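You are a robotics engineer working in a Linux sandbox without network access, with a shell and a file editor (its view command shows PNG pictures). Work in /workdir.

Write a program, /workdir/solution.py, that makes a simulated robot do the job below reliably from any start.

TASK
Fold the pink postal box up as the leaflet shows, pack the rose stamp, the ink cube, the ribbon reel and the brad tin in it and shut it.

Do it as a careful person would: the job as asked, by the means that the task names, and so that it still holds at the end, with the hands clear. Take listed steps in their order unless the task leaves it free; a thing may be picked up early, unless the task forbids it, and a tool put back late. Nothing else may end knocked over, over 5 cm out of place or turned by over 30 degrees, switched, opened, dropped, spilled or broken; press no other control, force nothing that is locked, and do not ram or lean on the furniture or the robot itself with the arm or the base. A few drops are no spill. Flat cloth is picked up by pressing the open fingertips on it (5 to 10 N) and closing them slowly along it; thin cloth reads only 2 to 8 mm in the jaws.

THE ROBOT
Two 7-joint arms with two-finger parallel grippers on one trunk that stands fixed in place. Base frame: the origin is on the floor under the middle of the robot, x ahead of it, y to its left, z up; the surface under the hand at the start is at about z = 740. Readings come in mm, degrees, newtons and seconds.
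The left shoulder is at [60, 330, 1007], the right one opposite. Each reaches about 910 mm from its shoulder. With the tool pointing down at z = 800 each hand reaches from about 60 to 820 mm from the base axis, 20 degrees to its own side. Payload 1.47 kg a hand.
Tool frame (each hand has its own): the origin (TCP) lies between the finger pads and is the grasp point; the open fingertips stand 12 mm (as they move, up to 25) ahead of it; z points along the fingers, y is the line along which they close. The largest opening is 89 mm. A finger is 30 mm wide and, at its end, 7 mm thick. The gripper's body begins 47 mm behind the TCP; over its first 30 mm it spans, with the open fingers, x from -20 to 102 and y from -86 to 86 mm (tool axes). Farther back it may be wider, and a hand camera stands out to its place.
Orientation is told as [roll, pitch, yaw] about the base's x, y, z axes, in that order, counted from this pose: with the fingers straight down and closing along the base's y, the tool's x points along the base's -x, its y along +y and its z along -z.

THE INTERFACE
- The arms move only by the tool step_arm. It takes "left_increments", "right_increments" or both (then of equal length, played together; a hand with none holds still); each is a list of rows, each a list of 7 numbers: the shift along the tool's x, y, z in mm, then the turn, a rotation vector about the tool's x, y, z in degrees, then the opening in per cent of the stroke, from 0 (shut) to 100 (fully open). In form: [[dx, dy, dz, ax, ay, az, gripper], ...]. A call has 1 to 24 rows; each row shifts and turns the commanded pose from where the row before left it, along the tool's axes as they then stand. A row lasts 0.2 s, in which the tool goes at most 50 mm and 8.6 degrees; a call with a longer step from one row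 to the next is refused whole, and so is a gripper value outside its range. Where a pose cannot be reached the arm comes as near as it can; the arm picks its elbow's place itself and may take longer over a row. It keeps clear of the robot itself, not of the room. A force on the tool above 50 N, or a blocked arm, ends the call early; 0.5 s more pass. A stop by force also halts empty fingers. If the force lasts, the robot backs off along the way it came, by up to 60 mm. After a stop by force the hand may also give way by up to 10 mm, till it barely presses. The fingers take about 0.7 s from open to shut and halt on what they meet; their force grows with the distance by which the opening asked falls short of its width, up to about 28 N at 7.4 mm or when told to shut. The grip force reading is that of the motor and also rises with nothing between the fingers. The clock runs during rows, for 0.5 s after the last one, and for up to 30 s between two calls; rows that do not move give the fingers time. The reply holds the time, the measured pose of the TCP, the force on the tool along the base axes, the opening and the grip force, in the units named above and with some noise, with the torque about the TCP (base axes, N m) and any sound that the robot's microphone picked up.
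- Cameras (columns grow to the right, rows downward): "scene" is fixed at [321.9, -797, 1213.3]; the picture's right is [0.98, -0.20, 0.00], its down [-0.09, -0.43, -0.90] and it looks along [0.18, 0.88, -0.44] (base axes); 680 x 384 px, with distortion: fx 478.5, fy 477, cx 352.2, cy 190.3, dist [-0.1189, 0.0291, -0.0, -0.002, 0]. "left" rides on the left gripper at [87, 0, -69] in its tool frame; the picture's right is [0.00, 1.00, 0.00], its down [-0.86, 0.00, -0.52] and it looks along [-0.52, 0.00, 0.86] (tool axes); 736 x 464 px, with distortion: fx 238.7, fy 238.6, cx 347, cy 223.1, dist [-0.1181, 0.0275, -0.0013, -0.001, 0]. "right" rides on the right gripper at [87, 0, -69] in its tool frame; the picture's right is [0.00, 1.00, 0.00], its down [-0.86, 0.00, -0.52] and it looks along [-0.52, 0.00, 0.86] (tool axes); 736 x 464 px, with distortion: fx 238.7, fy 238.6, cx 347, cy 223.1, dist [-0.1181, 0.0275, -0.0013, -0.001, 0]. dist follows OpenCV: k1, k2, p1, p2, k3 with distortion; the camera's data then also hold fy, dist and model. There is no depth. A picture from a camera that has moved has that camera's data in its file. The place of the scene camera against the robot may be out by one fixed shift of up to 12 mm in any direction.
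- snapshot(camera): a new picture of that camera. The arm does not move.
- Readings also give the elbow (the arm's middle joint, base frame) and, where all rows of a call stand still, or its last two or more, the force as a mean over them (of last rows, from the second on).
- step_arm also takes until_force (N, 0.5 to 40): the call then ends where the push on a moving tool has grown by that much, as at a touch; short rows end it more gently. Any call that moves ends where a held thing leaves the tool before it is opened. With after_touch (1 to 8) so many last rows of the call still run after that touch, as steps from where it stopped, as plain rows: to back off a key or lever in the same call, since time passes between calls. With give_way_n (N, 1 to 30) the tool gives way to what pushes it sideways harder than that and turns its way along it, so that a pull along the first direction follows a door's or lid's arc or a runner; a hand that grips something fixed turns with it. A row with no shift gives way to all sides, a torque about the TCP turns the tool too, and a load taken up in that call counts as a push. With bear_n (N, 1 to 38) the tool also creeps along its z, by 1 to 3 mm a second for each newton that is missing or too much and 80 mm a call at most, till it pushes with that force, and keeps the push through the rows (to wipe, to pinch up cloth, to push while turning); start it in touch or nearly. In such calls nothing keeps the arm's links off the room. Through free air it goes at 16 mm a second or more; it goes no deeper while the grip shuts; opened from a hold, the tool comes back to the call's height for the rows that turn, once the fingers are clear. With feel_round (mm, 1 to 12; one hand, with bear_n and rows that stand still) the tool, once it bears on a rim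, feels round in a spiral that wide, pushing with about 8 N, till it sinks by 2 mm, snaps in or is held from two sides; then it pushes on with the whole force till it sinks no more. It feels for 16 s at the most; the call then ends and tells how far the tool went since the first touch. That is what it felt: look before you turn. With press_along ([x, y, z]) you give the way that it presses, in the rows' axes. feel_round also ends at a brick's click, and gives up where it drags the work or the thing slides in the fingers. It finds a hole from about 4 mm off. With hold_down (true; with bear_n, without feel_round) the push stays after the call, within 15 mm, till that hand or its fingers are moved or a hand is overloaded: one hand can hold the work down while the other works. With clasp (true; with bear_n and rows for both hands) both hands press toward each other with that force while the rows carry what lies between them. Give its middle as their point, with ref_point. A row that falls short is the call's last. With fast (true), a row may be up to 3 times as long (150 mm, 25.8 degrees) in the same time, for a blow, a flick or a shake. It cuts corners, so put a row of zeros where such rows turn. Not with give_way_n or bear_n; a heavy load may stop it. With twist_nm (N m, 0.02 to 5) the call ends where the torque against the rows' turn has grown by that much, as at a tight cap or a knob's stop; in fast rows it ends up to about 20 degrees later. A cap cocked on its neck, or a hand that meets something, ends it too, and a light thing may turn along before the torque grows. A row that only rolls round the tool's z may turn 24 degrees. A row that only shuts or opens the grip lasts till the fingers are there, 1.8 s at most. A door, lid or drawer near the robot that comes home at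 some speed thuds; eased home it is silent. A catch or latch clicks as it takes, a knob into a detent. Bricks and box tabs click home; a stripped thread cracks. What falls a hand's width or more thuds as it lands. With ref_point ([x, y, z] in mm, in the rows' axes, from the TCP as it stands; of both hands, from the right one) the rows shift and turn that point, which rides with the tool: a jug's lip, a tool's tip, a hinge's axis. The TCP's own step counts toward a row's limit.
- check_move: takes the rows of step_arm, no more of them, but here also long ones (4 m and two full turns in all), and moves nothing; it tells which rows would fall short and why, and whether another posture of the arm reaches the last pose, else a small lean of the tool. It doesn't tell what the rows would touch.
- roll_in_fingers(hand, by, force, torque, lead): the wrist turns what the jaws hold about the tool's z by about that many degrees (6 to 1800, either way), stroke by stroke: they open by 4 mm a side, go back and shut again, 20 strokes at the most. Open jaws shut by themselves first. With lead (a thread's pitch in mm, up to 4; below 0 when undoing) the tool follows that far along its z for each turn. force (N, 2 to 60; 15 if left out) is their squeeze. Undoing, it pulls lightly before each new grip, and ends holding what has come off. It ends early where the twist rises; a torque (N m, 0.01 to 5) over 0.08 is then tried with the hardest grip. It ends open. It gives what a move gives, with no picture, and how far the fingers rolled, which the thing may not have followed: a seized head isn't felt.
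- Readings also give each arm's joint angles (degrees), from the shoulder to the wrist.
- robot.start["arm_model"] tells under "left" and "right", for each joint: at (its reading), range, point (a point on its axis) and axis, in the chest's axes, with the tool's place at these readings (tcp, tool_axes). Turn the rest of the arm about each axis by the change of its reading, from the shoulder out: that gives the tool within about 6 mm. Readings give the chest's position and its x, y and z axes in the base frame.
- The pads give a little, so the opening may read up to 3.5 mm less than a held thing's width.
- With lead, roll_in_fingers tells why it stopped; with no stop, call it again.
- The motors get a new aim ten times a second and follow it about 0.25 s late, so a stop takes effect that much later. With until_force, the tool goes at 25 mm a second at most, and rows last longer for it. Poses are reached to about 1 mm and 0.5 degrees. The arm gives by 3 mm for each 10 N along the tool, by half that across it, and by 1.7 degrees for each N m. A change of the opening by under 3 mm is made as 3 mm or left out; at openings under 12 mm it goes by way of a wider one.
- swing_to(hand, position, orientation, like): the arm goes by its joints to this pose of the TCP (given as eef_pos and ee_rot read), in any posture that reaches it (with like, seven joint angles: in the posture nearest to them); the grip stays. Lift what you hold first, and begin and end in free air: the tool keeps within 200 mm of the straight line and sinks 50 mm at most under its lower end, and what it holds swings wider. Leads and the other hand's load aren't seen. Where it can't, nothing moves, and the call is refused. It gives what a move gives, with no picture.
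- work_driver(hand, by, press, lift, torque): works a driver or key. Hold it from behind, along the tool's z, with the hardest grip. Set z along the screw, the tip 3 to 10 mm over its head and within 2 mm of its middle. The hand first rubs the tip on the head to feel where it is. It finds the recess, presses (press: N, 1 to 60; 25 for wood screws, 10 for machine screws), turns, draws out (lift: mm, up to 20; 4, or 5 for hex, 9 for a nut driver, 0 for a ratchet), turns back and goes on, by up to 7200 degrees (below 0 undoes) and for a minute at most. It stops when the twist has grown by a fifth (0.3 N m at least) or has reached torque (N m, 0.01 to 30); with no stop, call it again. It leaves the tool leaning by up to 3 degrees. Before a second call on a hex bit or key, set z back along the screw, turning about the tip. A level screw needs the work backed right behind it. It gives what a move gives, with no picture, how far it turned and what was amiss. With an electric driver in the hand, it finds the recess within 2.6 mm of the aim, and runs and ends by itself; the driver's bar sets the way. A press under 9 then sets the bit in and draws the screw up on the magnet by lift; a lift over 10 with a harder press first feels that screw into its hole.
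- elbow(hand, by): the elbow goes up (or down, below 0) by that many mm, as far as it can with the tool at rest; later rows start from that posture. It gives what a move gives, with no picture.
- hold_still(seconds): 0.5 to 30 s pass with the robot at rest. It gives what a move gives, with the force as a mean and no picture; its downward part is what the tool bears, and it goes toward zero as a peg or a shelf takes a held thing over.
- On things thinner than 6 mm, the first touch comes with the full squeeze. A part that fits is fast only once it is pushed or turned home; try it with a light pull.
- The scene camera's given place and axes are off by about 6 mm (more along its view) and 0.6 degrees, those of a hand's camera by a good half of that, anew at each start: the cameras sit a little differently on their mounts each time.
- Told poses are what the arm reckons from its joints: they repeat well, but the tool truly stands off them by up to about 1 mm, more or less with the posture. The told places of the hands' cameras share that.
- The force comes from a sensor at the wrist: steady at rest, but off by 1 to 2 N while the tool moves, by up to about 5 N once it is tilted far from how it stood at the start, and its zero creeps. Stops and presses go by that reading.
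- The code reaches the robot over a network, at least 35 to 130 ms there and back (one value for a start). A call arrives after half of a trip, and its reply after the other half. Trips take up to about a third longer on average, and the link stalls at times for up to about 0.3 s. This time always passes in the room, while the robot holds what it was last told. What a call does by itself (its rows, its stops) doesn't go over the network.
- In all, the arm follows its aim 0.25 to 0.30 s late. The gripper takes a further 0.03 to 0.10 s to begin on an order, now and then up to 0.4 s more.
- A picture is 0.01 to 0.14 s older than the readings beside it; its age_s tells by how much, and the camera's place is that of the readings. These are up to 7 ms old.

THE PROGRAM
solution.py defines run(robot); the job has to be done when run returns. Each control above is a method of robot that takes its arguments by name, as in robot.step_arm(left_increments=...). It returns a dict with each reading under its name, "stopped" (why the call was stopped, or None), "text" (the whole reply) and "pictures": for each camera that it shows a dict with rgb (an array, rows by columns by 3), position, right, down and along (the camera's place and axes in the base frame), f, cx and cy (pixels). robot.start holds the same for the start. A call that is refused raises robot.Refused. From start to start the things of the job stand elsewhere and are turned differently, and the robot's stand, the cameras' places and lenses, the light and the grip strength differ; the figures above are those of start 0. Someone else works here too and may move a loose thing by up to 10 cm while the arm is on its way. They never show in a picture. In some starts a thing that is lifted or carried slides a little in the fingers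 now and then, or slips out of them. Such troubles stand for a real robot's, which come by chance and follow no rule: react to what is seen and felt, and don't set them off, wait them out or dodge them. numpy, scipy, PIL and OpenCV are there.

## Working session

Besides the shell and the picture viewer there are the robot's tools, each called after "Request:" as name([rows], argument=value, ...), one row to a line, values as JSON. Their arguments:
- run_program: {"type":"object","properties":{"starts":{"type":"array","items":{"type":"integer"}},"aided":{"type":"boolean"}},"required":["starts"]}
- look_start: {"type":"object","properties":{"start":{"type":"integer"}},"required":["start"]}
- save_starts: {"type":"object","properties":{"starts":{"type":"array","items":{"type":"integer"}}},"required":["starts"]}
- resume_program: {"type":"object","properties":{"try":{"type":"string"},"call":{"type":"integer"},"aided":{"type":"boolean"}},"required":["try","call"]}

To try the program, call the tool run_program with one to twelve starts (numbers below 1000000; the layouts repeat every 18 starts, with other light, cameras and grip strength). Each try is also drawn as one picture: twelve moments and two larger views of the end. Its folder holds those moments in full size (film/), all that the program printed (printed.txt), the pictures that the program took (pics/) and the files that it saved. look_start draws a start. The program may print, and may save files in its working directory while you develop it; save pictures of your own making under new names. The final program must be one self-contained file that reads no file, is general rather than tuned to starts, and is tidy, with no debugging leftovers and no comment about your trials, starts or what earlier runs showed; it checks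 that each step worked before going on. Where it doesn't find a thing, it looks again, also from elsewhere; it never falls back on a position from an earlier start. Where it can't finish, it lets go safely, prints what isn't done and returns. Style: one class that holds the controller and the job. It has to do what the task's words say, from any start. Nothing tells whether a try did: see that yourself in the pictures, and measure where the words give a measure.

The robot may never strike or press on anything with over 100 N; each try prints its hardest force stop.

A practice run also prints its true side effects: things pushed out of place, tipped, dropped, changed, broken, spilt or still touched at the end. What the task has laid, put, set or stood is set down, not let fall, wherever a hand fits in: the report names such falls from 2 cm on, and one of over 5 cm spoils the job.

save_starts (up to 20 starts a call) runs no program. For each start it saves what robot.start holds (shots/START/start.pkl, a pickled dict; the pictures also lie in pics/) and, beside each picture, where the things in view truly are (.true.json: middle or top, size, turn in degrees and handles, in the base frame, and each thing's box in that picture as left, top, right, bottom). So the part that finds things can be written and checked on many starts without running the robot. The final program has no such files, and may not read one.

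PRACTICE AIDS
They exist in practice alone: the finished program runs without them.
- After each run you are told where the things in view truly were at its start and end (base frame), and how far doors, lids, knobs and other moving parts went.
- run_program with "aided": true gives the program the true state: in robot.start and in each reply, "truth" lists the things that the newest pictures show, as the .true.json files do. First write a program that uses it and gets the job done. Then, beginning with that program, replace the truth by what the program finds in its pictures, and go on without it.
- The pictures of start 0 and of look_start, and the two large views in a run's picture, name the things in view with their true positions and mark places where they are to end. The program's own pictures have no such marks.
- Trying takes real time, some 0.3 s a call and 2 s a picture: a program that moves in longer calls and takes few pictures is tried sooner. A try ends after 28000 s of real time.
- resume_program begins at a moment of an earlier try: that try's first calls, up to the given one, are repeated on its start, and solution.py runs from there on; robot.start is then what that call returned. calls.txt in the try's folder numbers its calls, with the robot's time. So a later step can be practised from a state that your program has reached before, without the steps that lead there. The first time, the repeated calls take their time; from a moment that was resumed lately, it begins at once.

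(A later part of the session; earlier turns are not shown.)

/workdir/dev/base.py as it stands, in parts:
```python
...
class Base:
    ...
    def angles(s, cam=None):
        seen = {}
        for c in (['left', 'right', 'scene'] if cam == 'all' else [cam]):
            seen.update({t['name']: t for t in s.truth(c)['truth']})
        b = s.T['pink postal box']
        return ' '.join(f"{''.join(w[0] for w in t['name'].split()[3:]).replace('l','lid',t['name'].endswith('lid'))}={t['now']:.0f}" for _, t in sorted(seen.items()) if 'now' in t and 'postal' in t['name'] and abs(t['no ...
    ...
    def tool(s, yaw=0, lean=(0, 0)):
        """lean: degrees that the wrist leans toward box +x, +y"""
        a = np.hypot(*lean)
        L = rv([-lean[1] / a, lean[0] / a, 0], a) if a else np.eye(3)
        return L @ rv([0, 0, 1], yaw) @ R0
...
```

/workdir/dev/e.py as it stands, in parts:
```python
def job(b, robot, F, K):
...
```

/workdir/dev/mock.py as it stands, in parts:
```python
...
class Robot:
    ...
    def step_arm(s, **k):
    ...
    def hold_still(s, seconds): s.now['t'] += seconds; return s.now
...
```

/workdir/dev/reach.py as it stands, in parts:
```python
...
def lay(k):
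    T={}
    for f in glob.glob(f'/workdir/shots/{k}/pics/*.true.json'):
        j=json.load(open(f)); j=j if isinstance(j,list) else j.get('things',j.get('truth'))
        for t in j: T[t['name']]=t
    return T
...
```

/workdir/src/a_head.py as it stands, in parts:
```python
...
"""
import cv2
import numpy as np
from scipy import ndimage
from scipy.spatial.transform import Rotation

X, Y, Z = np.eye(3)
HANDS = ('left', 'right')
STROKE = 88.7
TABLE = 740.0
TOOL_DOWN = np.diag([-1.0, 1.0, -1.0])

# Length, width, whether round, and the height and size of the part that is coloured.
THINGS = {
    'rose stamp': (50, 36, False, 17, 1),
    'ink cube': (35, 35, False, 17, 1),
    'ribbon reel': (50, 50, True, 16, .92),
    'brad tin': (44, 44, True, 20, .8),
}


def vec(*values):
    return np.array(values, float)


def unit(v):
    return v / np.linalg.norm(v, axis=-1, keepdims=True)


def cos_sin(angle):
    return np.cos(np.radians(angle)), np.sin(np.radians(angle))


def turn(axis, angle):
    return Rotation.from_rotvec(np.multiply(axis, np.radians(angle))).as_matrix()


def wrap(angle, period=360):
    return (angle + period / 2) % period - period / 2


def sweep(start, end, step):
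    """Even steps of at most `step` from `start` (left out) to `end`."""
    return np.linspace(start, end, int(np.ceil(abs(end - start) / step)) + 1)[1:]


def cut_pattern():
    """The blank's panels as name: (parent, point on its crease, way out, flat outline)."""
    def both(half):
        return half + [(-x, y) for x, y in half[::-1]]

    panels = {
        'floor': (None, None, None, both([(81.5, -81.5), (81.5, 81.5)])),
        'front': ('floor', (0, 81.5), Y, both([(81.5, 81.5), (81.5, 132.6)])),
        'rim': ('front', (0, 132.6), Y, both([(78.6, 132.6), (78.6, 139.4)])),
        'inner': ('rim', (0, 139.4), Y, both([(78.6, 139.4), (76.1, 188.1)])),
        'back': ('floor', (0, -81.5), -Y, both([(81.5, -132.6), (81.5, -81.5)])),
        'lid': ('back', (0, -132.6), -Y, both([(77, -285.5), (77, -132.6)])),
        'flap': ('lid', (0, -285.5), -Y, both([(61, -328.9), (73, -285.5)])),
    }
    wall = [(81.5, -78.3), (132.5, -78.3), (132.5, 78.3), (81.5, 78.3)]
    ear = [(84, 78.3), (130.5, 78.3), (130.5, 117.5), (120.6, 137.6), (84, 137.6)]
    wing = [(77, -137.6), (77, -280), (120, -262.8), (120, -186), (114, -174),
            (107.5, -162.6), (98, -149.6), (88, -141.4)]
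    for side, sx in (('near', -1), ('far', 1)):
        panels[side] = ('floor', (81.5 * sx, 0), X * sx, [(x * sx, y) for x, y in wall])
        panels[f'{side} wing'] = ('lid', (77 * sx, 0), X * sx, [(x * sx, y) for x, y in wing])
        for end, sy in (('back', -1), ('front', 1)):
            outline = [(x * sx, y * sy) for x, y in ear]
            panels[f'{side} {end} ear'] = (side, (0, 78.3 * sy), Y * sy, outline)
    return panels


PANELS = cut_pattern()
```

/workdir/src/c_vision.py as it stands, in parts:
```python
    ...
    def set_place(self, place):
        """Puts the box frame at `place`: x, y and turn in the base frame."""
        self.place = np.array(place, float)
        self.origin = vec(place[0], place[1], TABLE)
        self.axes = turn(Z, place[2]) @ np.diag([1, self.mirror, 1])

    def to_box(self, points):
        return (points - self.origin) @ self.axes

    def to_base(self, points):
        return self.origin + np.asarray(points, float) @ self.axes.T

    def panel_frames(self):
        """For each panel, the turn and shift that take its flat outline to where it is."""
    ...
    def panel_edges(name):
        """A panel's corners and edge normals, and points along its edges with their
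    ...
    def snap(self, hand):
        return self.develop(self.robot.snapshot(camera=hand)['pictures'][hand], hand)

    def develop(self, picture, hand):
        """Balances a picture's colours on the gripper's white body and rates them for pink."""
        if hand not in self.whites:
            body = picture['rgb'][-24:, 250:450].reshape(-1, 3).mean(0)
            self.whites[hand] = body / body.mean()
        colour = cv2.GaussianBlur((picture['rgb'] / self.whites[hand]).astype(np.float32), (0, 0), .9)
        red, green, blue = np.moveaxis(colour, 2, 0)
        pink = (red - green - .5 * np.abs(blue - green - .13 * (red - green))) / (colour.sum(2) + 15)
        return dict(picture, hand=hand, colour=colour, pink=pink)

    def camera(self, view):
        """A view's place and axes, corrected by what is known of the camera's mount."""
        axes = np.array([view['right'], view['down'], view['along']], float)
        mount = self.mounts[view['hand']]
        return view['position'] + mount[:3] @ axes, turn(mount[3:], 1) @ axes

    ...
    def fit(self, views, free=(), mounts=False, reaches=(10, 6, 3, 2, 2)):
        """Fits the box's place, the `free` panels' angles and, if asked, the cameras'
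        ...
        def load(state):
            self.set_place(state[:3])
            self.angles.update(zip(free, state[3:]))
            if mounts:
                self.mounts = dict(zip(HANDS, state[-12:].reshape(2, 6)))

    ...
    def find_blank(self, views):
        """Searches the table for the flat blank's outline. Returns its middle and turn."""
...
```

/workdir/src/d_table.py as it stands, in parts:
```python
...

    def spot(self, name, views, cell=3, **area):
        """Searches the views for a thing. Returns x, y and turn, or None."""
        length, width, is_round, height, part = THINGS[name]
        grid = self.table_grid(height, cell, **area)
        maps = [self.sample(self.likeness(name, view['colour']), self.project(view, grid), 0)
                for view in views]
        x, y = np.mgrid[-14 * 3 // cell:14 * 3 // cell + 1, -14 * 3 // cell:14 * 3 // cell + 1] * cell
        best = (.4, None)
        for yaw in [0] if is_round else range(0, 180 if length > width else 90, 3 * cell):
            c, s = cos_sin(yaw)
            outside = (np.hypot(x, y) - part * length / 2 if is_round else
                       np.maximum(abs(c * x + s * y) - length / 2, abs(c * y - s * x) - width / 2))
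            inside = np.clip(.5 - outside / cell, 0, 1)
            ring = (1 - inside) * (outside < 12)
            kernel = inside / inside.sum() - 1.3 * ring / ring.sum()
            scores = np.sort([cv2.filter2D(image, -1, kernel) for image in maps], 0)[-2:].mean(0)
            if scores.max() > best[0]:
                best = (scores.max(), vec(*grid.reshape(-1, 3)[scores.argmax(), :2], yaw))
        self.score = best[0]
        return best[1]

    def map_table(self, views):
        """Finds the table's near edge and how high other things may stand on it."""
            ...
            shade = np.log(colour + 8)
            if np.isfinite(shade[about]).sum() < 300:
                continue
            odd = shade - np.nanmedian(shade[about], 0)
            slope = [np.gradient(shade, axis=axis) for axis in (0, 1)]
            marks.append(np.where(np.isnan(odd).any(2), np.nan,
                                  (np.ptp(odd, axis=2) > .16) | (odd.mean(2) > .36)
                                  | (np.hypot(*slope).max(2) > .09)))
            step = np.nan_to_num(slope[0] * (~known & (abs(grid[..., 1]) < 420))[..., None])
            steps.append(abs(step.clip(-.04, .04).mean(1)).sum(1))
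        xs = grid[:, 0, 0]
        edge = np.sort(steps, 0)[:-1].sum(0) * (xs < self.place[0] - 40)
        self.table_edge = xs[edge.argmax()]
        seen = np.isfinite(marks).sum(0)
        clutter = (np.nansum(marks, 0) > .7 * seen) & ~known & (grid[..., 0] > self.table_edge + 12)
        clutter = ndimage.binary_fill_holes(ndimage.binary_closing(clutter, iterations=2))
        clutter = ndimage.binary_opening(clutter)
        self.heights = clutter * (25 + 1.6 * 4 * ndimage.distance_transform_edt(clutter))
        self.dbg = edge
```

```bash
cd /workdir; python3 - <<'EOF'
s=open('solution.py').read(); print(s[s.rfind('def job'):][:1800])
import pickle
for k in range(18):
    st=pickle.load(open(f'shots/{k}/start.pkl','rb'))
    print(k, st['left_eef_pos'], st['left_joint angles'], st['right_eef_pos'], st['right_joint angles'], st['chest position'], st['chest axes'][0])
print(st['arm_model']['left']['range'], st['arm_model']['right']['range'])
EOF
grep -h SHORT runs/*/printed.txt | cut -c1-330 | head -5; grep -h STOP runs/*/printed.txt | cut -c1-250 | sort | uniq | head; ls runs/059_start17/pics | head -5; cat runs/060_start28/printed.txt | cut -c1-300 | head -20
```

```text
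def job(b, robot, F, K):
    import pickle
    b.m = 1; b.M = np.eye(3); b.B = np.eye(3); b.o = V(0, 0, 740); views = []
    for p, yaw, lean in [((390, 170, 300), 0, (0, 0)), ((470, 190, 270), 90, (0, 0)), ((570, 150, 270), 180, (0, 0)), ((440, 110, 170), 180, (0, 0))]:
        b.play({h: [b.W(h, V(*p) * V(1, m, 1), b.tool(yaw * m), 0)] * 2 for h, m in (('left', 1), ('right', -1))})
        print(b.last['left_joint angles'], b.last['right_joint angles'])
        for h in ('left', 'right'):
            c = dict(robot.snapshot(camera=h)['pictures'][h]); c['hand'] = h; views.append(c)
    pickle.dump(views, open('views.pkl', 'wb'))

0 [453.8, 213.8, 1066.6] [66.8, -19.0, -42.6, 114.2, -12.9, 80.3, -152.0] [439.5, -144.9, 1046.1] [83.3, -18.4, -49.8, 115.3, -14.3, 77.2, -141.7] [-0.1, -0.1, 1006.9] [1.0, 0.0004, 0.0]
1 [434.4, 159.8, 1042.4] [39.9, -13.6, -13.8, 118.3, -3.3, 74.9, -152.6] [418.3, -197.8, 1073.5] [80.9, -30.6, -46.3, 117.4, -21.7, 85.1, -139.3] [0.1, 0.1, 1007.2] [1.0, 0.0004, 0.0]
2 [439.8, 145.9, 1068.5] [46.2, -11.8, -18.1, 112.1, -3.7, 79.1, -150.8] [418.3, -198.0, 1039.7] [81.3, -31.6, -48.4, 122.9, -23.5, 80.2, -138.2] [0.0, 0.1, 1006.9] [1.0, 0.0004, 0.0]
3 [522.3, 92.7, 1023.4] [5.0, 8.7, 24.0, 97.9, -3.5, 74.0, -150.3] [423.6, -252.8, 1060.7] [89.5, -46.1, -53.0, 119.8, -35.1, 91.8, -134.4] [-0.1, 0.1, 1007.0] [1.0, 0.0004, 0.0]
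4 [428.9, 173.6, 1033.4] [39.4, -15.6, -14.5, 121.6, -4.0, 73.6, -153.4] [436.7, -153.2, 1039.4] [83.2, -20.4, -49.9, 117.5, -15.9, 76.5, -141.1] [-0.0, 0.0, 1007.0] [1.0, 0.0004, 0.0]
5 [432.4, 165.0, 1068.9] [51.6, -15.4, -24.0, 114.7, -6.3, 79.5, -150.4] [512.0, -335.3, 1038.1] [90.0, -33.0, -72.5, 109.3, -31.7, 83.0, -155.1] [-0.2, 0.0, 1007.1] [1.0, 0.0004, 0.0]
6 [431.6, 166.6, 1048.7] [39.8, -14.6, -14.1, 118.3, -3.7, 76.0, -153.0] [424.6, -185.3, 1051.8] [82.8, -28.6, -48.9, 119.4, -21.4, 81.0, -138.8] [-0.0, 0.0, 1007.2] [1.0, 0.0004, 0.0]
7 [453.1, 94.3, 977.3] [27.8, -2.5, 3.1, 118.1, 0.2, 64.3, -149.1] [541.8, -274.5, 992.5] [107.8, -31.2, -86.5, 108.8, -32.2, 75.7, -149.3] [-0.1, 0.1, 1007.0] [1.0, 0.0004, 0.0]
8 [426.5, 179.9, 1043.9] [39.3, -16.7, -14.8, 120.8, -4.3, 75.4, -153.8] [437.9, -150.8, 1067.7] [86.2, -20.9, -51.0, 112.6, -16.4, 81.2, -140.3] [-0.0, 0.1, 1007.2] [1.0, 0.0004, 0.0]
9 [384.1, 75.4, 1054.6] [39.8, -13.0, -1.5, 116.2, -0.3, 76.8, -141.6] [394.9, -241.9, 1083.1] [76.2, -39.7, -42.3, 121.1, -25.6, 90.3, -138.9] [0.2, -0.0, 1007.1] [1.0, 0.0004, 0.0]
10 [450.8, 104.4, 1051.8] [27.5, -5.5, 2.4, 109.0, 0.2, 76.5, -150.2] [574.0, -320.5, 1015.6] [112.6, -40.1, -88.1, 97.9, -40.2, 85.1, -150.8] [-0.1, 0.0, 1007.1] [1.0, 0.0004, 0.0]
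11 [411.1, 212.6, 1044.3] [37.7, -22.2, -16.0, 125.2, -6.2, 76.3, -155.7] [418.7, -196.7, 1073.6] [81.0, -30.4, -46.4, 117.3, -21.7, 85.1, -139.3] [0.1, 0.0, 1006.9] [1.0, 0.0004, 0.0]
12 [435.7, 155.8, 1000.9] [49.1, -12.8, -22.2, 123.7, -5.2, 68.3, -150.7] [390.3, -249.0, 1063.2] [63.4, -36.1, -36.3, 126.0, -20.5, 84.7, -145.4] [-0.0, 0.1, 1007.1] [1.0, 0.0004, 0.0]
13 [447.0, 120.3, 1049.7] [41.1, -7.8, -11.8, 111.6, -1.6, 76.0, -150.1] [494.4, -314.9, 975.8] [83.8, -28.4, -71.5, 121.7, -28.5, 70.5, -155.1] [-0.0, 0.0, 1007.1] [1.0, 0.0004, 0.0]
14 [384.1, 74.6, 1081.4] [36.6, -12.7, 1.5, 111.6, 0.3, 81.2, -142.0] [393.5, -243.9, 1056.2] [63.6, -35.0, -36.7, 126.5, -20.2, 83.2, -145.4] [0.1, -0.0, 1006.9] [1.0, 0.0004, 0.0]
15 [457.8, 69.0, 1028.4] [29.1, -0.6, 4.2, 107.5, 0.0, 73.1, -146.8] [475.9, -375.1, 1048.6] [-60.6, -18.4, 47.0, 115.7, 13.7, 77.4, 161.9] [-0.1, -0.1, 1007.0] [1.0, 0.0, 0.0]
16 [387.9, 54.5, 1081.6] [35.9, -9.8, 3.8, 108.6, 0.7, 81.1, -140.5] [452.8, -282.9, 977.4] [81.1, -36.8, -62.0, 128.3, -33.3, 73.9, -145.0] [0.0, 0.1, 1006.9] [1.0, 0.0004, 0.0]
17 [370.2, 128.2, 1078.8] [61.0, -23.1, -22.3, 119.3, -8.7, 82.3, -138.5] [446.8, -246.4, 1061.4] [94.0, -43.0, -57.6, 115.6, -35.3, 90.8, -135.7] [-0.2, -0.1, 1007.0] [1.0, 0.0004, 0.0]
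[[-175.0, 175.0], [-116.0, 118.0], [-175.0, 175.0], [-3.0, 181.0], [-175.0, 175.0], [-95.0, 178.0], [-175.0, 175.0]] [[-175.0, 175.0], [-116.0, 118.0], [-175.0, 175.0], [-3.0, 181.0], [-175.0, 175.0], [-95.0, 178.0], [-175.0, 175.0]]
SHORT left 42 t: 2.7
SHORT left 43 t: 4.7
SHORT left 42 t: 6.2
SHORT left 42 t: 7.0
SHORT left 41 t: 8.4
STOP stopped in row 2 (left hand): the force on the tool passed its limit at 58 N (the readings are from after the stop); the commanded pose is now the measured one
STOP stopped in row 2 (left hand): the held thing left the tool; the commanded pose is now the measured one
STOP stopped in row 3 (left hand): the force on the tool passed its limit at 72 N (the readings are from after the stop); the commanded pose is now the measured one
STOP stopped in row 3 (right hand): the force on the tool passed its limit at 50 N (the readings are from after the stop); the commanded pose is now the measured one
STOP stopped in row 3 (right hand): the force on the tool passed its limit at 60 N (the readings are from after the stop); the commanded pose is now the measured one
STOP stopped in row 3 (right hand): the held thing left the tool; the commanded pose is now the measured one
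STOP stopped in row 4 (right hand): the force on the tool passed its limit at 50 N (the readings are from after the stop) (hand on the other arm); the commanded pose is now the measured one
STOP stopped in row 5 (left hand): the force on the tool passed its limit at 69 N (the readings are from after the stop) (hand on the other arm); the commanded pose is now the measured one
STOP stopped in row 9 (left hand): the force on the tool passed its limit at 54 N (the readings are from after the stop); the commanded pose is now the measured one
294_left.json
294_left.png
299_left.json
299_left.png
300_right.json
[39.6, -22.4, -11.2, 122.6, -4.2, 79.4, -150.0] [-91.1, 36.0, 133.6, 121.0, -25.2, 86.2, -129.5]
[26.3, -8.9, -6.9, 115.4, -1.1, 73.5, -70.1] [-105.7, 14.8, 130.2, 115.4, -11.7, 74.4, -61.2]
[25.6, 12.4, -7.0, 90.5, 1.3, 77.2, 18.7] [-114.2, -19.7, 124.1, 90.0, 16.3, 79.2, 8.5]
[31.6, -3.7, -1.4, 126.8, -0.4, 57.0, 30.5] [-95.0, 6.3, 126.4, 126.7, -6.2, 57.3, 35.0]
```

```bash
cd /workdir; python3 - <<'EOF'
s=open('src/a_head.py').read()
s=s.replace('''import cv2
import numpy as np
''','''import re
from collections import namedtuple
from itertools import product

import cv2
import numpy as np
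''')
a=s.index("X, Y, Z = np.eye(3)"); b=s.index("def vec(")
s=s[:a]+'''X, Y, Z = np.eye(3)
HANDS = ('left', 'right')
SIGN = {'left': 1, 'right': -1, 'far': 1, 'near': -1, 'front': 1, 'back': -1}
TABLE = 740.0
STROKE = 88.7
TOOL_DOWN = np.diag([-1.0, 1.0, -1.0])
JOINT_STIFFNESS = np.array([1700, 1100, 760, 850, 420, 600, 600]) * 1000.0

# The room on the table that folding takes, as x and y ranges. The blank fills the first four.
WORK_ROOM = np.array([(-135, 145, -140, 140), (-124, 124, -290, 0), (-76, 76, -332, 0),
                      (-82, 82, 0, 192), (-50, 0, 0, 232), (0, 172, -70, -15), (-42, 42, -460, 0)])

Pose = namedtuple('Pose', 'position axes gap')

# `height` and `part` tell how high and how large the part is that shows the thing's colour.
Thing = namedtuple('Thing', 'length width round height part radius berth')
THINGS = {
    'rose stamp': Thing(50, 36, False, 17, 1, 31, (-33, -42)),
    'ink cube': Thing(35, 35, False, 17, 1, 25, (33, -44)),
    'ribbon reel': Thing(50, 50, True, 16, .92, 25, (-32, 24)),
    'brad tin': Thing(44, 44, True, 20, .8, 22, (34, 24)),
}


'''+s[b:]
s=s.replace('''def cut_pattern():''','''def tool(yaw=0, lean=(0, 0)):
    """The axes of a tool that is turned by `yaw` and whose wrist then leans toward x and y."""
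    return turn((-lean[1], lean[0], 0), 1) @ turn(Z, yaw) @ TOOL_DOWN


def tool_along(x, z):
    return np.stack([x, np.cross(z, x), z], 1)


def bearings(hand, axes):
    """The yaw and lean of base-frame tool axes, the yaw within the range of that wrist."""
    wrist = -axes[:, 2]
    lean = wrist[:2] / (np.hypot(*wrist[:2]) + 1e-9) * np.degrees(np.arccos(min(wrist[2], 1)))
    upright = TOOL_DOWN @ tool(0, lean).T @ axes @ TOOL_DOWN
    yaw, middle = np.degrees(np.arctan2(upright[1, 0], upright[0, 0])), 145 * SIGN[hand]
    return vec(middle + wrap(yaw - middle), *lean)


def tip_lead(gap):
    """How far the fingertips stand ahead of the TCP."""
    return np.interp(gap / STROKE, [0, .25, .5, .75, 1], [24.5, 25.3, 23.8, 19.6, 12.2])


def hand_blocks(gap):
    """The hand as blocks in its tool frame: x range, half width along y and z range."""
    return [(-15, 15, gap / 2 + 12, -16, tip_lead(gap)), (-15, 15, gap / 2 + 21, -35, -16),
            (-20, 20, 48 + .4 * gap, -75, -35), (-35, 35, 50, -250, -45),
            (20, 102, 20, -98, -55), (-57, -35, 25, -115, -80)]


def lid_frame(back, lid=0):
    """The lid's crease, the way along the lid and its inner normal at these fold angles."""
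    c, s = cos_sin(back)
    crease = vec(0, -81.5 - 51.1 * c, 1.5 + 51.1 * s)
    c, s = cos_sin(back + lid)
    return crease, vec(0, -c, s), vec(0, s, c)


def cut_pattern():''')
s=s.replace('''    for side, sx in (('near', -1), ('far', 1)):
''','''    for side in ('near', 'far'):
        sx = SIGN[side]
''').replace('''        for end, sy in (('back', -1), ('front', 1)):
''','''        for end in ('back', 'front'):
            sy = SIGN[end]
''')
open('src/a_head.py','w').write(s)
EOF
cat > src/b_motion.py <<'EOF'
class BoxPacker:
    """The controller and the job."""

    def __init__(self, robot):
        self.robot = robot
        self.now = robot.start
        self.arm_model = robot.start['arm_model']
        self.told = {hand: self.pose(hand) for hand in HANDS}
        self.tare = {hand: np.zeros(3) for hand in HANDS}
        self.sounds = ''
        self.holding = None
        self.carrying = None
        self.front_hand, self.back_hand = HANDS
        self.mirror = 1
        self.set_place((0, 0, 0))
        self.angles = dict.fromkeys(PANELS, 0.0)
        self.creased = []
        self.edges = {name: self.panel_edges(name) for name in PANELS}
        self.mounts = {hand: np.zeros(6) for hand in HANDS}
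        self.whites = {}
        self.things = {}
        self.clutter = np.zeros((0, 3))
        self.table_edge = None

    # ------------------------------------------------------------------ poses and forces

    def pose(self, hand):
        turned = Rotation.from_euler('xyz', self.now[f'{hand}_ee_rot'], degrees=True).as_matrix()
        return Pose(vec(*self.now[f'{hand}_eef_pos']), turned @ TOOL_DOWN,
                    self.now[f'{hand}_grip_width'])

    def at(self, point, axes, gap=0, offset=(0, 0, 0)):
        """The pose that puts the fingertips' middle, or a point at `offset` from it in tool
        axes, at a point of the box frame."""
        tcp = point - axes @ (offset + Z * tip_lead(gap))
        return Pose(self.to_base(tcp), self.axes @ axes * (1, self.mirror, 1), gap)

    def tip(self, hand, offset=(0, 0, 0)):
        position, axes, gap = self.pose(hand)
        return self.to_box(position + axes * (1, self.mirror, 1) @ (offset + Z * tip_lead(gap)))

    def force(self, hand):
        return (self.now[f'{hand}_wrist_force'] - self.tare[hand]) @ self.axes

    def give(self, hand, force):
        """How far the arm gives, in the base frame, under a force on its fingertips."""
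        model, (position, axes, _) = self.arm_model[hand], self.pose(hand)
        frame, origin = np.transpose(self.now['chest axes']), vec(*self.now['chest position'])
        levers = []
        for axis, point, zero, angle in zip(model['axis'], model['point'], model['at'],
                                            self.now[f'{hand}_joint angles']):
            axis, point = frame @ axis, frame @ point + origin
            bend = turn(axis, angle - zero)
            frame, origin = bend @ frame, bend @ (origin - point) + point
            levers.append(np.cross(axis, position + 24 * axes[:, 2] - point))
        compliance = np.transpose(levers) / JOINT_STIFFNESS @ levers + .14 * np.eye(3)
        return compliance @ self.axes @ force

    def loaded(self, hand, pose, force):
        """The aim that brings the hand to `pose` against this force on it."""
        return pose._replace(position=pose.position - self.give(hand, force))

    def bearing(self, hand, force):
        """The aim at which a hand that rests on something feels this force."""
        return self.loaded(hand, self.told[hand], force - self.force(hand))

    def shifted(self, hand, shift):
        return self.told[hand]._replace(position=self.told[hand].position + self.axes @ shift)

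    # ------------------------------------------------------------------ moving

    @staticmethod
    def divide(start, path, step):
        """Fills in poses so that no step of the path is too long for one row."""
        poses = []
        for end in path:
            shift = end.position - start.position
            spin = Rotation.from_matrix(start.axes.T @ end.axes).as_rotvec(degrees=True)
            count = int(max(np.linalg.norm(shift) / step, np.linalg.norm(spin) / 8.2) - 1e-6) + 1
            poses += [Pose(start.position + shift * part, start.axes @ turn(spin, part), end.gap)
                      for part in np.arange(1, count + 1) / count]
            start = end
        return poses

    @staticmethod
    def increments(start, path):
        rows = []
        for end in path:
            shift = (end.position - start.position) @ start.axes
            spin = Rotation.from_matrix(start.axes.T @ end.axes).as_rotvec(degrees=True)
            rows.append(np.r_[shift, spin, np.clip(100 * end.gap / STROKE, 0, 100)].tolist())
            start = end
        return rows

    def take(self, reply):
        self.now = reply
        self.sounds += str(reply.get('heard', ''))
        return reply['stopped']

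    def sync(self, *hands):
        for hand in hands:
            self.told[hand] = self.pose(hand)._replace(gap=self.told[hand].gap)

    def move(self, paths, step=45, **options):
        """Plays a path of poses with each given hand. Returns whether a touch ended it.

        Card that slides off a finger stops a call like a dropped thing does. The paths
        then go on, and a hand that was pressing presses again.
        """
        restarts = 0
        while paths:
            paths = {hand: self.divide(self.told[hand], path, step) for hand, path in paths.items()}
            count = min(24, max(map(len, paths.values())))
            rows = {}
            for hand, path in paths.items():
                part = (path + path[-1:] * count)[:count]
                rows[f'{hand}_increments'] = self.increments(self.told[hand], part)
            stopped = self.take(self.robot.step_arm(**rows, **options))
            self.told.update({hand: path[:count][-1] for hand, path in paths.items()})
            if not stopped:
                self.check_arrival(*paths)
                paths = {hand: path[count:] for hand, path in paths.items() if path[count:]}
                continue
            aims, restarts = dict(self.told), restarts + 1
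            self.sync(*HANDS)
            touched = 'as much as was asked' in stopped
            if not touched and (self.carrying or restarts > 5 or 'left the tool' not in stopped):
                raise RuntimeError(stopped)
            for hand in set(HANDS) - set(paths):
                if np.linalg.norm(aims[hand].position - self.told[hand].position) > 2:
                    self.go(hand, aims[hand])
            if touched:
                return True
            row = int(re.search(r'row (\d+)', stopped)[1])
            paths = {hand: path[row - 1:] or path[-1:] for hand, path in paths.items()}
        return False

    def check_arrival(self, *hands):
        for hand in hands:
            aim, pose = self.told[hand], self.pose(hand)
            miss = pose.position - aim.position - self.give(hand, self.force(hand))
            askew = np.degrees(Rotation.from_matrix(aim.axes.T @ pose.axes).magnitude())
            if np.linalg.norm(miss) > 12 or askew > 8:
                self.sync(hand)
                raise RuntimeError(f'the {hand} hand fell short of its aim')

    def go(self, hand, *path, **options):
        return self.move({hand: path}, **options)

    def wait(self, seconds):
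        self.take(self.robot.hold_still(seconds=seconds))

    def grip(self, hand, gap):
        """Sets the jaws and returns the opening that they reach."""
        self.go(hand, *[self.told[hand]._replace(gap=gap)] * 3)
        return self.pose(hand).gap

    def settle(self, hand):
        """With the hand in free air, takes its measured pose and force as the new zero."""
        self.go(hand, self.told[hand])
        self.sync(hand)
        self.tare[hand] = vec(*self.now[f'{hand}_wrist_force'])

    def lower(self, hand, pose, force=4):
        """Brings a hand down to a pose with care for what may be in its way."""
        if self.go(hand, pose, step=5, until_force=force):
            raise RuntimeError(f'something is in the way of the {hand} hand')

    # ------------------------------------------------------------------ keeping clear

    def obstacles(self, without=None):
        """The tops of all that stands on the table, as base-frame points."""
        tops = [self.clutter]
        for name, (axes, shift) in self.panel_frames().items():
            rim = self.edges[name][2]
            flat = np.concatenate([rim, *((rim[::3] - rim.mean(0)) * part + rim.mean(0)
                                          for part in (.25, .5, .75))])
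            points = flat @ axes.T + shift
            tops.append(self.to_base(points[points[:, 2] > 6]))
        for name, (x, y, _) in self.things.items():
            if name != without:
                ring = np.transpose([*cos_sin(np.arange(0, 360, 15)), np.zeros(24)])
                tops += [ring * THINGS[name].radius * part + (x, y, TABLE + 24) for part in (.4, .95)]
        return np.concatenate(tops)

    @staticmethod
    def clearance(pose, tops):
        """How far the hand in this pose stays from posts that reach up to these points."""
        tops, least = tops[(abs(tops[:, :2] - pose.position[:2]) < 200).all(1)], 50
        for x0, x1, y, z0, z1 in hand_blocks(pose.gap):
            middle, half = vec(x0 + x1, 0, z0 + z1) / 2, vec(x1 - x0, 2 * y, z1 - z0) / 2
            level = (pose.position + pose.axes @ middle)[2]
            local = (np.minimum(tops, (np.inf, np.inf, level)) - pose.position) @ pose.axes
            least = (abs(local - middle) - half).max(1).min(initial=least)
        return least

    def reaches(self, hand, pose):
        """Whether the arm's length and its wrist's turn suffice for a pose."""
        shoulder = vec(60, 330 * SIGN[hand], 0) + self.now['chest position']
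        arm = pose.position - 247 * pose.axes[:, 2] - shoulder
        along = arm @ pose.axes[:, 2]
        length = np.hypot(along, np.sqrt(arm @ arm - along ** 2) - 76)
        yaw = SIGN[hand] * bearings(hand, pose.axes)[0]
        heading = SIGN[hand] * np.degrees(np.arctan2(arm[1], arm[0]))
        return length < 632 and -20 < yaw < 310 and abs(yaw - heading - 180) < 150

    def route(self, hand, goal, height):
        """The way to `goal` that crosses over as low as is safe, with the fingertips at
        `height` at least, and that turns the tool the way its wrist allows."""
        start, tops = self.told[hand], self.obstacles(self.carrying)
        for level in np.arange(height, 290, 20) + TABLE + 24:
            ends = [np.r_[pose.position[:2], max(pose.position[2], level), bearings(hand, pose.axes)]
                    for pose in (start, goal)]
            change = ends[1] - ends[0]
            count = max(np.linalg.norm(change[:3]) / 44, np.linalg.norm(change[3:]) / 7.5)
            poses = [Pose(stage[:3], tool(stage[3], stage[4:]), goal.gap)
                     for stage in np.linspace(*ends, int(count) + 2)]
            if all(self.clearance(pose, tops) > 14 for pose in poses):
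                break
        return [poses[0]._replace(gap=start.gap), *poses[1:], goal]

    def travel(self, goals, height=75):
        """Takes hands through free air to their goals."""
        self.move({hand: self.route(hand, goal, height) for hand, goal in goals.items()})
        self.move({hand: [goal] for hand, goal in goals.items()})
        self.sync(*goals)
        self.tare.update({hand: vec(*self.now[f'{hand}_wrist_force']) for hand in goals})

    def parked(self, hand):
        """A pose that is out of the other hand's way."""
        return Pose(vec(360, 400 * SIGN[hand], TABLE + 290), tool(90 * SIGN[hand]), 0)

EOF
```

```text
(no output)
```

```bash
cd /workdir; python3 - <<'EOF'
s=open('src/c_vision.py').read()
s=s.lstrip('\n')
s=s.replace('''        return dict(picture, hand=hand, colour=colour, pink=pink)
''','''        rows, columns = np.mgrid[4:pink.shape[0]:8, 4:pink.shape[1]:8].reshape(2, -1)
        lens = np.array([[picture['f'], 0, picture['cx']], [0, picture['fy'], picture['cy']], Z])
        rays = cv2.undistortPoints(np.c_[columns, rows] * 1.0, lens, vec(*picture['dist']))[:, 0]
        votes = np.where(pink > .06, 1, -.5 * (colour.sum(2) > 110))[rows, columns]
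        return dict(picture, hand=hand, colour=colour, pink=pink, votes=votes,
                    rays=np.c_[rays, np.ones(len(rays))])
''')
s=s.replace('''    @staticmethod
    def table_grid(''','''    def cover(self, views):
        """The share of the pink in the views that the model covers, less what else it covers."""
        frames, covered = self.panel_frames(), 0
        for view in views:
            position, axes = self.camera(view)
            depths = self.depths(self.to_box(position), self.to_box(position + view['rays'] @ axes), frames)
            covered += view['votes'] @ np.isfinite(np.min(list(depths.values()), 0))
        return covered / (1 + sum((view['votes'] > 0).sum() for view in views))

    def scan(self, views, name):
        """Tries all angles of a panel, and leaves the expected one only for good reason."""
        expected, scores = self.angles[name], {}
        for angle in expected + np.arange(-180, 180, 5):
            if -45 < angle < 125:
                self.angles[name] = angle
                scores[angle] = self.cover(views) - 1e-4 * abs(angle - expected)
        self.angles[name] = max(scores, key=scores.get)

    def search(self, views):
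        """Slides and turns the model for as long as it then covers more of the pink."""
        best, place = self.cover(views), self.place
        for size in (40, 20, 10, 5, 2.5):
            for _ in range(8):
                start = place
                for step in np.r_[np.eye(3), -np.eye(3)] * (size, size, size / 3):
                    self.set_place(place + step)
                    if (score := self.cover(views)) > best:
                        best, place = score, self.place
                if place is start:
                    break
        self.set_place(place)

    def look(self, *unsure):
        """Finds the box anew with both hands' cameras. The `unsure` panels may stand anyhow."""
        self.track([self.snap(hand) for hand in HANDS], unsure)

    def track(self, views, unsure=()):
        self.creased += [name for name in unsure if name not in self.creased]
        for name in unsure:
            self.scan(views, name)
        if self.cover(views) < .8:
            self.search(views)
            for name in unsure:
                self.scan(views, name)
        if self.fit(views, self.creased) < 40 or self.cover(views) < .6:
            raise RuntimeError('the box is not seen well enough')

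    @staticmethod
    def table_grid(''')
open('src/c_vision.py','w').write(s)
s=open('src/d_table.py').read()
s=s.replace("        length, width, is_round, height, part = THINGS[name]\n","        length, width, is_round, height, part = THINGS[name][:5]\n")
s=s.replace("        x, y = np.mgrid[-14 * 3 // cell:14 * 3 // cell + 1, -14 * 3 // cell:14 * 3 // cell + 1] * cell\n","        x, y = np.mgrid[-42:43:cell, -42:43:cell]\n")
s=s.replace("range(0, 180 if length > width else 90, 3 * cell)","np.arange(0, 180 if length > width else 90, 3 * cell)")
s=s.replace("        self.score = best[0]\n","").replace("        self.dbg = edge\n","")
s=s.replace("""            step = np.nan_to_num(slope[0] * (~known & (abs(grid[..., 1]) < 420))[..., None])
""","""            usable = ~known & (abs(grid[..., 1]) < 420) & (ndimage.minimum_filter(colour.sum(2), 3) > 45)
            step = np.nan_to_num(slope[0] * usable[..., None])
""")
s=s.replace("""        self.table_edge = xs[edge.argmax()]
""","""        self.table_edge = xs[edge > .6 * edge.max()].max()
""")
s=s.replace("(np.nansum(marks, 0) > .7 * seen)","(np.nansum(marks, 0) > .5 * seen)")
s=s.replace("""        self.heights = clutter * (25 + 1.6 * 4 * ndimage.distance_transform_edt(clutter))
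""","""        grid[..., 2] += np.clip(1.6 * 4 * ndimage.distance_transform_edt(clutter), 45, 250)
        self.clutter = grid[::2, ::2][clutter[::2, ::2]]
""")
open('src/d_table.py','w').write(s)
EOF
cat > src/e_setup.py <<'EOF'

    # ------------------------------------------------------------------ surveying

    def view_from(self, *viewpoints):
        """Takes pictures with both hands, the right one mirroring the left one's poses."""
        views = []
        for x, y, z, yaw in viewpoints:
            self.travel({hand: Pose(vec(x, y * SIGN[hand], TABLE + z), tool(yaw * SIGN[hand]), 0)
                         for hand in HANDS})
            views += [self.snap(hand) for hand in HANDS]
        return views

    def unwind(self):
        """Brings both arms into the posture from which their wrists can turn as needed."""
        for hand in HANDS:
            like = vec(60, -25, -28, 122, -12, 81, -142)
            if self.now[f'{hand}_joint angles'][0] < -20:
                like[:3] = like[0] - 180, -like[1], like[2] + 180
            self.take(self.robot.swing_to(hand=hand, position=[390, 170 * SIGN[hand], TABLE + 324],
                                          orientation=[0, 0, 0], like=like.tolist()))
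            self.sync(hand)

    def survey(self):
        """Finds the blank, the four things, the table's edge and what else stands about."""
        views = []
        for viewpoints in (SURVEY, WIDER_SURVEY):
            views += self.view_from(*viewpoints)
            place = self.find_blank(views[:2] + views[8:])
            if self.find_things(views) and place is not None:
                break
        else:
            return False
        reverse = abs(wrap(place[2])) > 90
        self.mirror = -1 if reverse else 1
        self.front_hand, self.back_hand = HANDS[::self.mirror]
        self.set_place((*place[:2], wrap(place[2] + 180 * reverse)))
        if self.fit(views, mounts=True, reaches=(14, 10, 6, 4, 3, 2, 2)) < 500:
            return False
        self.find_things(views)
        self.map_table(views)
        return True

    def find_things(self, views):
        """Updates the places of the things that aren't packed. Returns whether all are seen."""
        found = {name: self.spot(name, views) for name in THINGS if not self.packed(name)}
        self.things.update({name: place for name, place in found.items() if place is not None})
        return all(place is not None for place in found.values())

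    def recheck(self, *unsure):
        """Looks at the box and the loose things from above, and from elsewhere if need be."""
        views = self.view_from(*SURVEY[1:3])
        if not self.find_things(views):
            views += self.view_from(SURVEY[3], *WIDER_SURVEY)
            self.find_things(views)
        self.track(views, unsure)

    # ------------------------------------------------------------------ making room

    def room_distance(self, points, place, parts=len(WORK_ROOM)):
        """How far base-frame points lie outside the room that the box takes at `place`."""
        x, y, _ = ((np.c_[points[:, :2] - place[:2], points[:, 0]] @ turn(Z, place[2]))
                   * (1, self.mirror, 1)).T
        x0, x1, y0, y1 = WORK_ROOM[:parts].T[..., None]
        return np.hypot(np.clip(x, x0, x1) - x, np.clip(y, y0, y1) - y).min(0)

    def in_the_way(self, place, parts=len(WORK_ROOM)):
        return [name for name, spot in self.things.items() if not self.packed(name)
                and self.room_distance(spot[None], place, parts)[0] < THINGS[name].radius + 3]

    def choose_place(self):
        """Where both hands reach all round the box, on the table and clear of other things."""
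        def cost(place):
            ideal = (((place - (425, 20 * self.mirror, 0)) / (22, 45, 7)) ** 2).sum()
            overhang = self.table_edge + 8 - place[0] + 81.5 * np.abs(cos_sin(place[2])).sum()
            crowding = (self.room_distance(clutter, place) < 12).sum()
            return ideal + max(overhang, 0) + min(crowding, 30) + 1.5 * len(self.in_the_way(place))

        clutter = self.clutter[self.clutter[:, 0] < 720]
        places = np.array(list(product(range(395, 480, 10), range(-140, 141, 20), (-8, -4, 0, 4, 8))))
        best = min(places * 1.0, key=cost)
        return self.place if cost(self.place) < cost(best) + .7 else best

    def free_spot(self, name, places):
        """The nearest spot on the table where a thing is out of the box's way at all `places`."""
        spots = self.table_grid(0, 12, (560, 0), (200, 380)).reshape(-1, 3)
        others = [spot[:2] for other, spot in self.things.items() if other != name]
        room = np.min([self.room_distance(spots, place) for place in places], 0) - 10
        gaps = np.min([room, cKDTree(others).query(spots[:, :2])[0] - 30,
                       spots[:, 0] - self.table_edge - 20,
                       cKDTree(np.r_[self.clutter[:, :2], [(0, 0)]]).query(spots[:, :2])[0] - 20], 0)
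        away = np.linalg.norm(spots[:, :2] - self.things[name][:2], axis=1)
        score = np.minimum(gaps, THINGS[name].radius + 15) - away / 40 - (spots[:, 0] - 640).clip(0) / 5
        return self.to_box(spots[score.argmax()])

    def make_room(self, place):
        """Moves aside the things that the box would meet on its way to `place` or need room there."""
        places = np.linspace(self.place, place, 12)
        names = self.in_the_way(place) + [name for stage in places for name in self.in_the_way(stage, 4)]
        for name in dict.fromkeys(names):
            self.carry(name, self.free_spot(name, places))

    def place_blank(self):
        """Draws the blank by its near wall to where it can be worked on."""
        self.let_go()
        goal = self.choose_place()
        self.make_room(goal)
        if goal is not self.place:
            hand, axes = self.back_hand, tool(-90)
            self.travel({self.front_hand: self.parked(self.front_hand)})
            self.travel({hand: self.at((-81.5, -20, 75), axes, 36)})
            self.look()
            self.lower(hand, self.at((-81.5, -20, 24), axes, 36))
            if not 1.5 < self.grip(hand, 0) < 6:
                raise RuntimeError('the near wall is not between the fingers')
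            path = []
            for stage in np.linspace(self.place, goal, 8)[1:]:
                self.set_place(stage)
                path.append(self.at((-81.5, -20, 23), axes))
            self.go(hand, *path, step=20)
            self.grip(hand, 30)
        self.recheck()
        self.make_room(self.place)
        return np.linalg.norm((self.place - goal) * (1, .5, 3)) < 25

    # ------------------------------------------------------------------ carrying things

    def plan_carry(self, name, target):
        """Chooses a hand and its poses for taking a thing up and setting it down at `target`."""
        def grasp(point, yaw, lean, gap):
            axes, (c, s) = tool(yaw) @ turn(Y, lean), cos_sin(abs(lean))
            middle = point + Z * max(11, 3 + 7 * c + 15 * s)
            return Pose(middle - axes[:, 2] * (tip_lead(thing.width) - 7), axes, thing.width + gap)

        def options(point, yaws, lean, gap, enough):
            poses = [grasp(point, yaw, lean, gap) for yaw in yaws]
            rated = [(min(self.clearance(pose, tops), enough) * 10 / enough, pose) for pose in poses]
            return {hand: [(score, bearings(hand, pose.axes)[0], pose) for score, pose in rated
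                           if self.reaches(hand, pose) and self.reaches(hand, self.above(pose, 70))]
                    for hand in HANDS}

        thing, (x, y, yaw), tops = THINGS[name], self.things[name], self.obstacles(name)
        source = vec(x, y, TABLE + 3 * self.packed(name, 30))
        period = 15 if thing.round else 90 if thing.length == thing.width else 180
        plans = []
        for lean in (0, 12, -12, 24, -24, 36, -36):
            takes = options(source, yaw + np.arange(0, 360, period), lean, 20, 10)
            puts = options(self.to_base(target), self.place[2] + np.arange(0, 360, 15), lean, 8, 5)
            for hand in HANDS:
                present = bearings(hand, self.told[hand].axes)[0]
                effort = .15 * abs(lean) + np.linalg.norm(self.told[hand].position - source) / 200
                plans += [(take[0] + put[0] - effort - (abs(take[1] - put[1]) + abs(take[1] - present)) / 100,
                           hand, take[2], put[2]) for take, put in product(takes[hand], puts[hand])]
        if not plans:
            raise RuntimeError(f'the {name} is out of reach')
        return max(plans, key=lambda plan: plan[0])[1:]

    @staticmethod
    def above(pose, height):
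        return pose._replace(position=pose.position + Z * height)

    def aim_at(self, name, target):
        """Brings a hand over a thing and looks, till the thing is seen right under it."""
        hand, take, put = self.plan_carry(name, target)
        for _ in range(4):
            other = HANDS[hand == 'left']
            self.travel({other: self.parked(other)})
            self.travel({hand: self.above(take, 55)})
            seen = self.spot(name, [self.snap(hand)], 1.5, middle=self.things[name][:2], reach=(150, 150))
            if seen is None:
                break
            self.things[name], before = seen, (hand, take)
            hand, take, put = self.plan_carry(name, target)
            if (hand == before[0] and np.linalg.norm(take.position - before[1].position) < 15
                    and abs(take.axes - before[1].axes).max() < .3):
                return hand, take, put
        raise RuntimeError(f'the {name} is not where it was')

    def carry(self, name, target):
        """Takes a thing up and sets it down at a point of the box frame."""
        self.let_go()
        hand, take, put = self.aim_at(name, target)
        width = THINGS[name].width
        self.go(hand, self.above(take, 55), self.above(take, 26))
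        self.lower(hand, take)
        if abs(self.grip(hand, width - 10) - width + 1.5) > 5:
            raise RuntimeError(f'the {name} is not between the fingers')
        take, put = (pose._replace(gap=width - 10) for pose in (take, put))
        self.carrying, self.way_back = name, (hand, take)
        x, y, _ = self.to_box(take.position)
        self.go(hand, self.above(take, 30), step=20)
        if y < -90 and target[1] > -90:
            self.travel({hand: take._replace(position=self.to_base((max(x, 190), -50, 100)))})
        self.set_down(hand, put)
        self.things[name] = vec(*self.to_base(target)[:2], self.things[name][2]
                                + bearings(hand, put.axes)[0] - bearings(hand, take.axes)[0])
        return hand

    def set_down(self, hand, pose):
        """Lowers the carried thing till it stands, and lets go of it."""
        width = THINGS[self.carrying].width
        self.travel({hand: self.above(pose, 65)})
        if self.pose(hand).gap < width - 7:
            raise RuntimeError(f'the {self.carrying} has slipped')
        self.go(hand, self.above(pose, 14), step=20)
        self.go(hand, self.above(pose, -3), step=2, until_force=2.5)
        self.carrying = None
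        self.grip(hand, width + 8)
        self.go(hand, self.above(self.told[hand], 30), self.above(self.told[hand], 70), step=20)

    def packed(self, name, slack=0):
        """Whether a thing lies in the box, clear of where the wings and the flap go."""
        if name not in self.things or 'back' not in self.creased:
            return False
        thing, place = THINGS[name], self.things[name]
        x, y, _ = self.to_box(vec(*place[:2], TABLE))
        c, s = np.abs(cos_sin(place[2] - self.place[2]))
        across, along = ((thing.radius,) * 2 if thing.round else
                         (vec(c, s) * thing.length + vec(s, c) * thing.width) / 2)
        return abs(x) + across < 73 + slack and -80 - slack < y - along and y + along < 64 + slack

    def pack(self, name):
        """Sets a thing down in the box, as near its berth as the others allow."""
        if not self.packed(name):
            radius = THINGS[name].radius
            spots = np.array(list(product(np.linspace(radius - 68, 68 - radius, 21),
                                          np.linspace(radius - 73, 58 - radius, 21), [3])))
            cost = np.linalg.norm(spots[:, :2] - THINGS[name].berth, axis=1)
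            for other, place in self.things.items():
                if other != name:
                    gaps = np.linalg.norm(self.to_base(spots)[:, :2] - place[:2], axis=1)
                    cost += 30 * (radius + THINGS[other].radius + 4 - gaps).clip(0)
            self.look_inside(self.carry(name, spots[cost.argmin()]))
        return self.packed(name)

    def look_inside(self, hand):
        """Sees which things lie in the box, and where."""
        yaw = bearings(hand, self.told[hand].axes)[0]
        self.travel({hand: Pose(self.to_base((0, 0, 160)), tool(yaw), STROKE)})
        views = [self.snap(hand)]
        for name in THINGS:
            seen = self.spot(name, views, 1.5, floor=3, middle=self.place[:2], reach=(110, 110))
            if seen is not None:
                self.things[name] = seen
            elif self.packed(name, 30):
                del self.things[name]
                raise RuntimeError(f'the {name} is not seen in the box')
EOF
python3 - <<'EOF'
s=open('/workdir/src/d_table.py').read()
s=s.replace("def spot(self, name, views, cell=3, **area):","def spot(self, name, views, cell=3, floor=0, **area):").replace("self.table_grid(height, cell, **area)","self.table_grid(floor + height, cell, **area)")
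open('/workdir/src/d_table.py','w').write(s)
s=open('/workdir/src/a_head.py').read()
s=s.replace("from scipy.spatial.transform","from scipy.spatial import cKDTree\nfrom scipy.spatial.transform")
s=s.replace('''# The room on the table''','''# Where the left hand looks from: x, y, height over the table and yaw.
SURVEY = [(390, 170, 324, 0), (470, 190, 294, 90), (590, 150, 294, 180), (480, 130, 214, 180)]
WIDER_SURVEY = [(540, 350, 294, 180), (420, 380, 324, 90), (340, 190, 324, 90)]

# The room on the table''')
open('/workdir/src/a_head.py','w').write(s)
s=open('/workdir/src/b_motion.py').read()
s=s.replace("        self.carrying = None\n","        self.carrying = self.way_back = None\n")
open('/workdir/src/b_motion.py','w').write(s)
EOF
cat > src/f_fold.py <<'EOF'

    # ------------------------------------------------------------------ holding the box

    def hold_floor(self, hand, spot, yaw=0):
        """Presses the box's floor to the table with fingertips that lean out of the way."""
        if self.holding == (hand, spot) and self.force(hand)[2] > 20:
            return
        self.let_go()
        axes = tool(yaw, (0, 40 * np.sign(spot[1])))
        self.travel({hand: self.at((*spot, 75), axes)})
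        self.look()
        self.go(hand, self.at((*spot, 75), axes), self.at((*spot, 14), axes))
        self.holding = (hand, spot)
        self.go(hand, self.at((*spot, -4), axes), step=4, until_force=3)
        for force in (26, 30, 30):
            self.go(hand, self.bearing(hand, Z * force), step=5)
        if self.force(hand)[2] < 25 or not 0 < self.tip(hand)[2] < 11:
            raise RuntimeError("the fingertips don't bear on the box's floor")

    def hold_front(self):
        """Takes the front wall between the fingers and holds the tray down by it."""
        hand = self.front_hand
        if self.holding != (hand, 'front'):
            self.let_go()
            self.travel({hand: self.at((0, 78.3, 75), tool(), 32)})
            self.look()
            self.go(hand, self.at((0, 78.3, 60), tool(), 32))
            self.lower(hand, self.at((0, 78.3, 22), tool(), 32))
            self.holding = (hand, 'front')
            if not 7 < self.grip(hand, 0) < 14:
                raise RuntimeError('the front wall is not between the fingers')
        self.go(hand, self.loaded(hand, self.at((0, 78.3, 22), tool()), Z * 10))

    def let_go(self):
        """Takes the hand that holds the box off it."""
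        if self.holding:
            (hand, spot), self.holding = self.holding, None
            self.sync(hand)
            if spot == 'front':
                self.grip(hand, 32)
            self.go(hand, self.above(self.told[hand], 3), self.above(self.told[hand], 70))

    # ------------------------------------------------------------------ folding the tray

    def finger_back(self, crease, out, axes):
        """For a shut upright hand: the pose that puts its back so far out from a crease and
        its tip so high, and the offset of that back."""
        offset = np.round(-out @ axes) * 7
        return lambda far, high: self.at(crease + out * far + Z * high, axes, 0, offset), offset

    def lift_edge(self, hand, crease, out, width, axes, push, stiffness, top):
        """Raises a flat panel by pressing on its cut edge with the back of a finger, just
        clear of the table, and swinging that about the crease. Returns the table's height."""
        def where():
            point = self.tip(hand, offset) - crease
            return point @ out, point[2]

        def arc(angle):
            c, s = cos_sin(angle)
            bending = min(190, stiffness * angle) / width
            force = (out * c + Z * s) * push + (out * s - Z * c) * bending
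            return self.loaded(hand, finger(edge - width + width * c, level + width * s), force)

        finger, offset = self.finger_back(crease, out, axes)
        holder = self.holding[0]
        self.go(hand, finger(width + 5, 75), finger(width + 5, 27))
        self.lower(hand, finger(width + 5, 3.5))
        self.settle(hand)
        level = .3
        for probe in (.3, -.9, -2.1, -3.3):
            self.go(hand, *[finger(width + 5, probe)] * 2)
            if self.force(hand)[2] > 1.5:
                level = where()[1] + .35 + .03 * self.force(hand)[2]
                break
        self.go(hand, finger(width + 5, level), finger(width + 3, level))
        for far in width - np.arange(0, 8, 2):
            self.sync(hand)
            self.go(hand, finger(far + 1, level), finger(far - 1, level))
            if self.force(hand) @ out > 1.5:
                break
        edge, preload = where()[0], []
        for part in (.6, 1):
            yielding = self.give(hand, out * push * part)
            yielding[2] *= .6 if yielding[2] < 0 else .9
            pose = finger(edge - part, level)
            preload.append(pose._replace(position=pose.position - yielding))
        self.move({hand: preload,
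                   holder: [self.bearing(holder, Z * 30 - out * push * part) for part in (.3, .45)]})
        edge = where()[0] - .25 * (push - self.force(hand) @ out)
        self.go(hand, *map(arc, sweep(0, top, 7)))
        self.move({hand: [finger(edge + 9, width * cos_sin(top)[1] - 4), finger(edge + 9, 7)],
                   holder: [self.bearing(holder, Z * 30)]})
        return level

    def fold_side(self, side):
        """Folds a side wall so far over that it springs back to upright."""
        def on_wall(angle, pushing=True):
            c, s = cos_sin(angle)
            if angle <= 90:
                pose = finger(51 * c + 1.5 * s - np.interp(angle, [30, 60], [2, 0]), max(low, 51 * s - 9))
                force = out * np.interp(angle, [30, 50, 90], [9, 5, 4])
            else:
                radius = np.interp(angle, [90, 110], [42, 38])
                pose = finger(radius * c + 1.5 * s, 1.5 + radius * s - 1.5 * c)
                force = (out * s - Z * c) * np.interp(angle, [90, 160], [5, 11])
            return self.loaded(hand, pose, force * pushing)

        hand, out, axes = self.back_hand, X * SIGN[side], tool(-90)
        if not self.holding:
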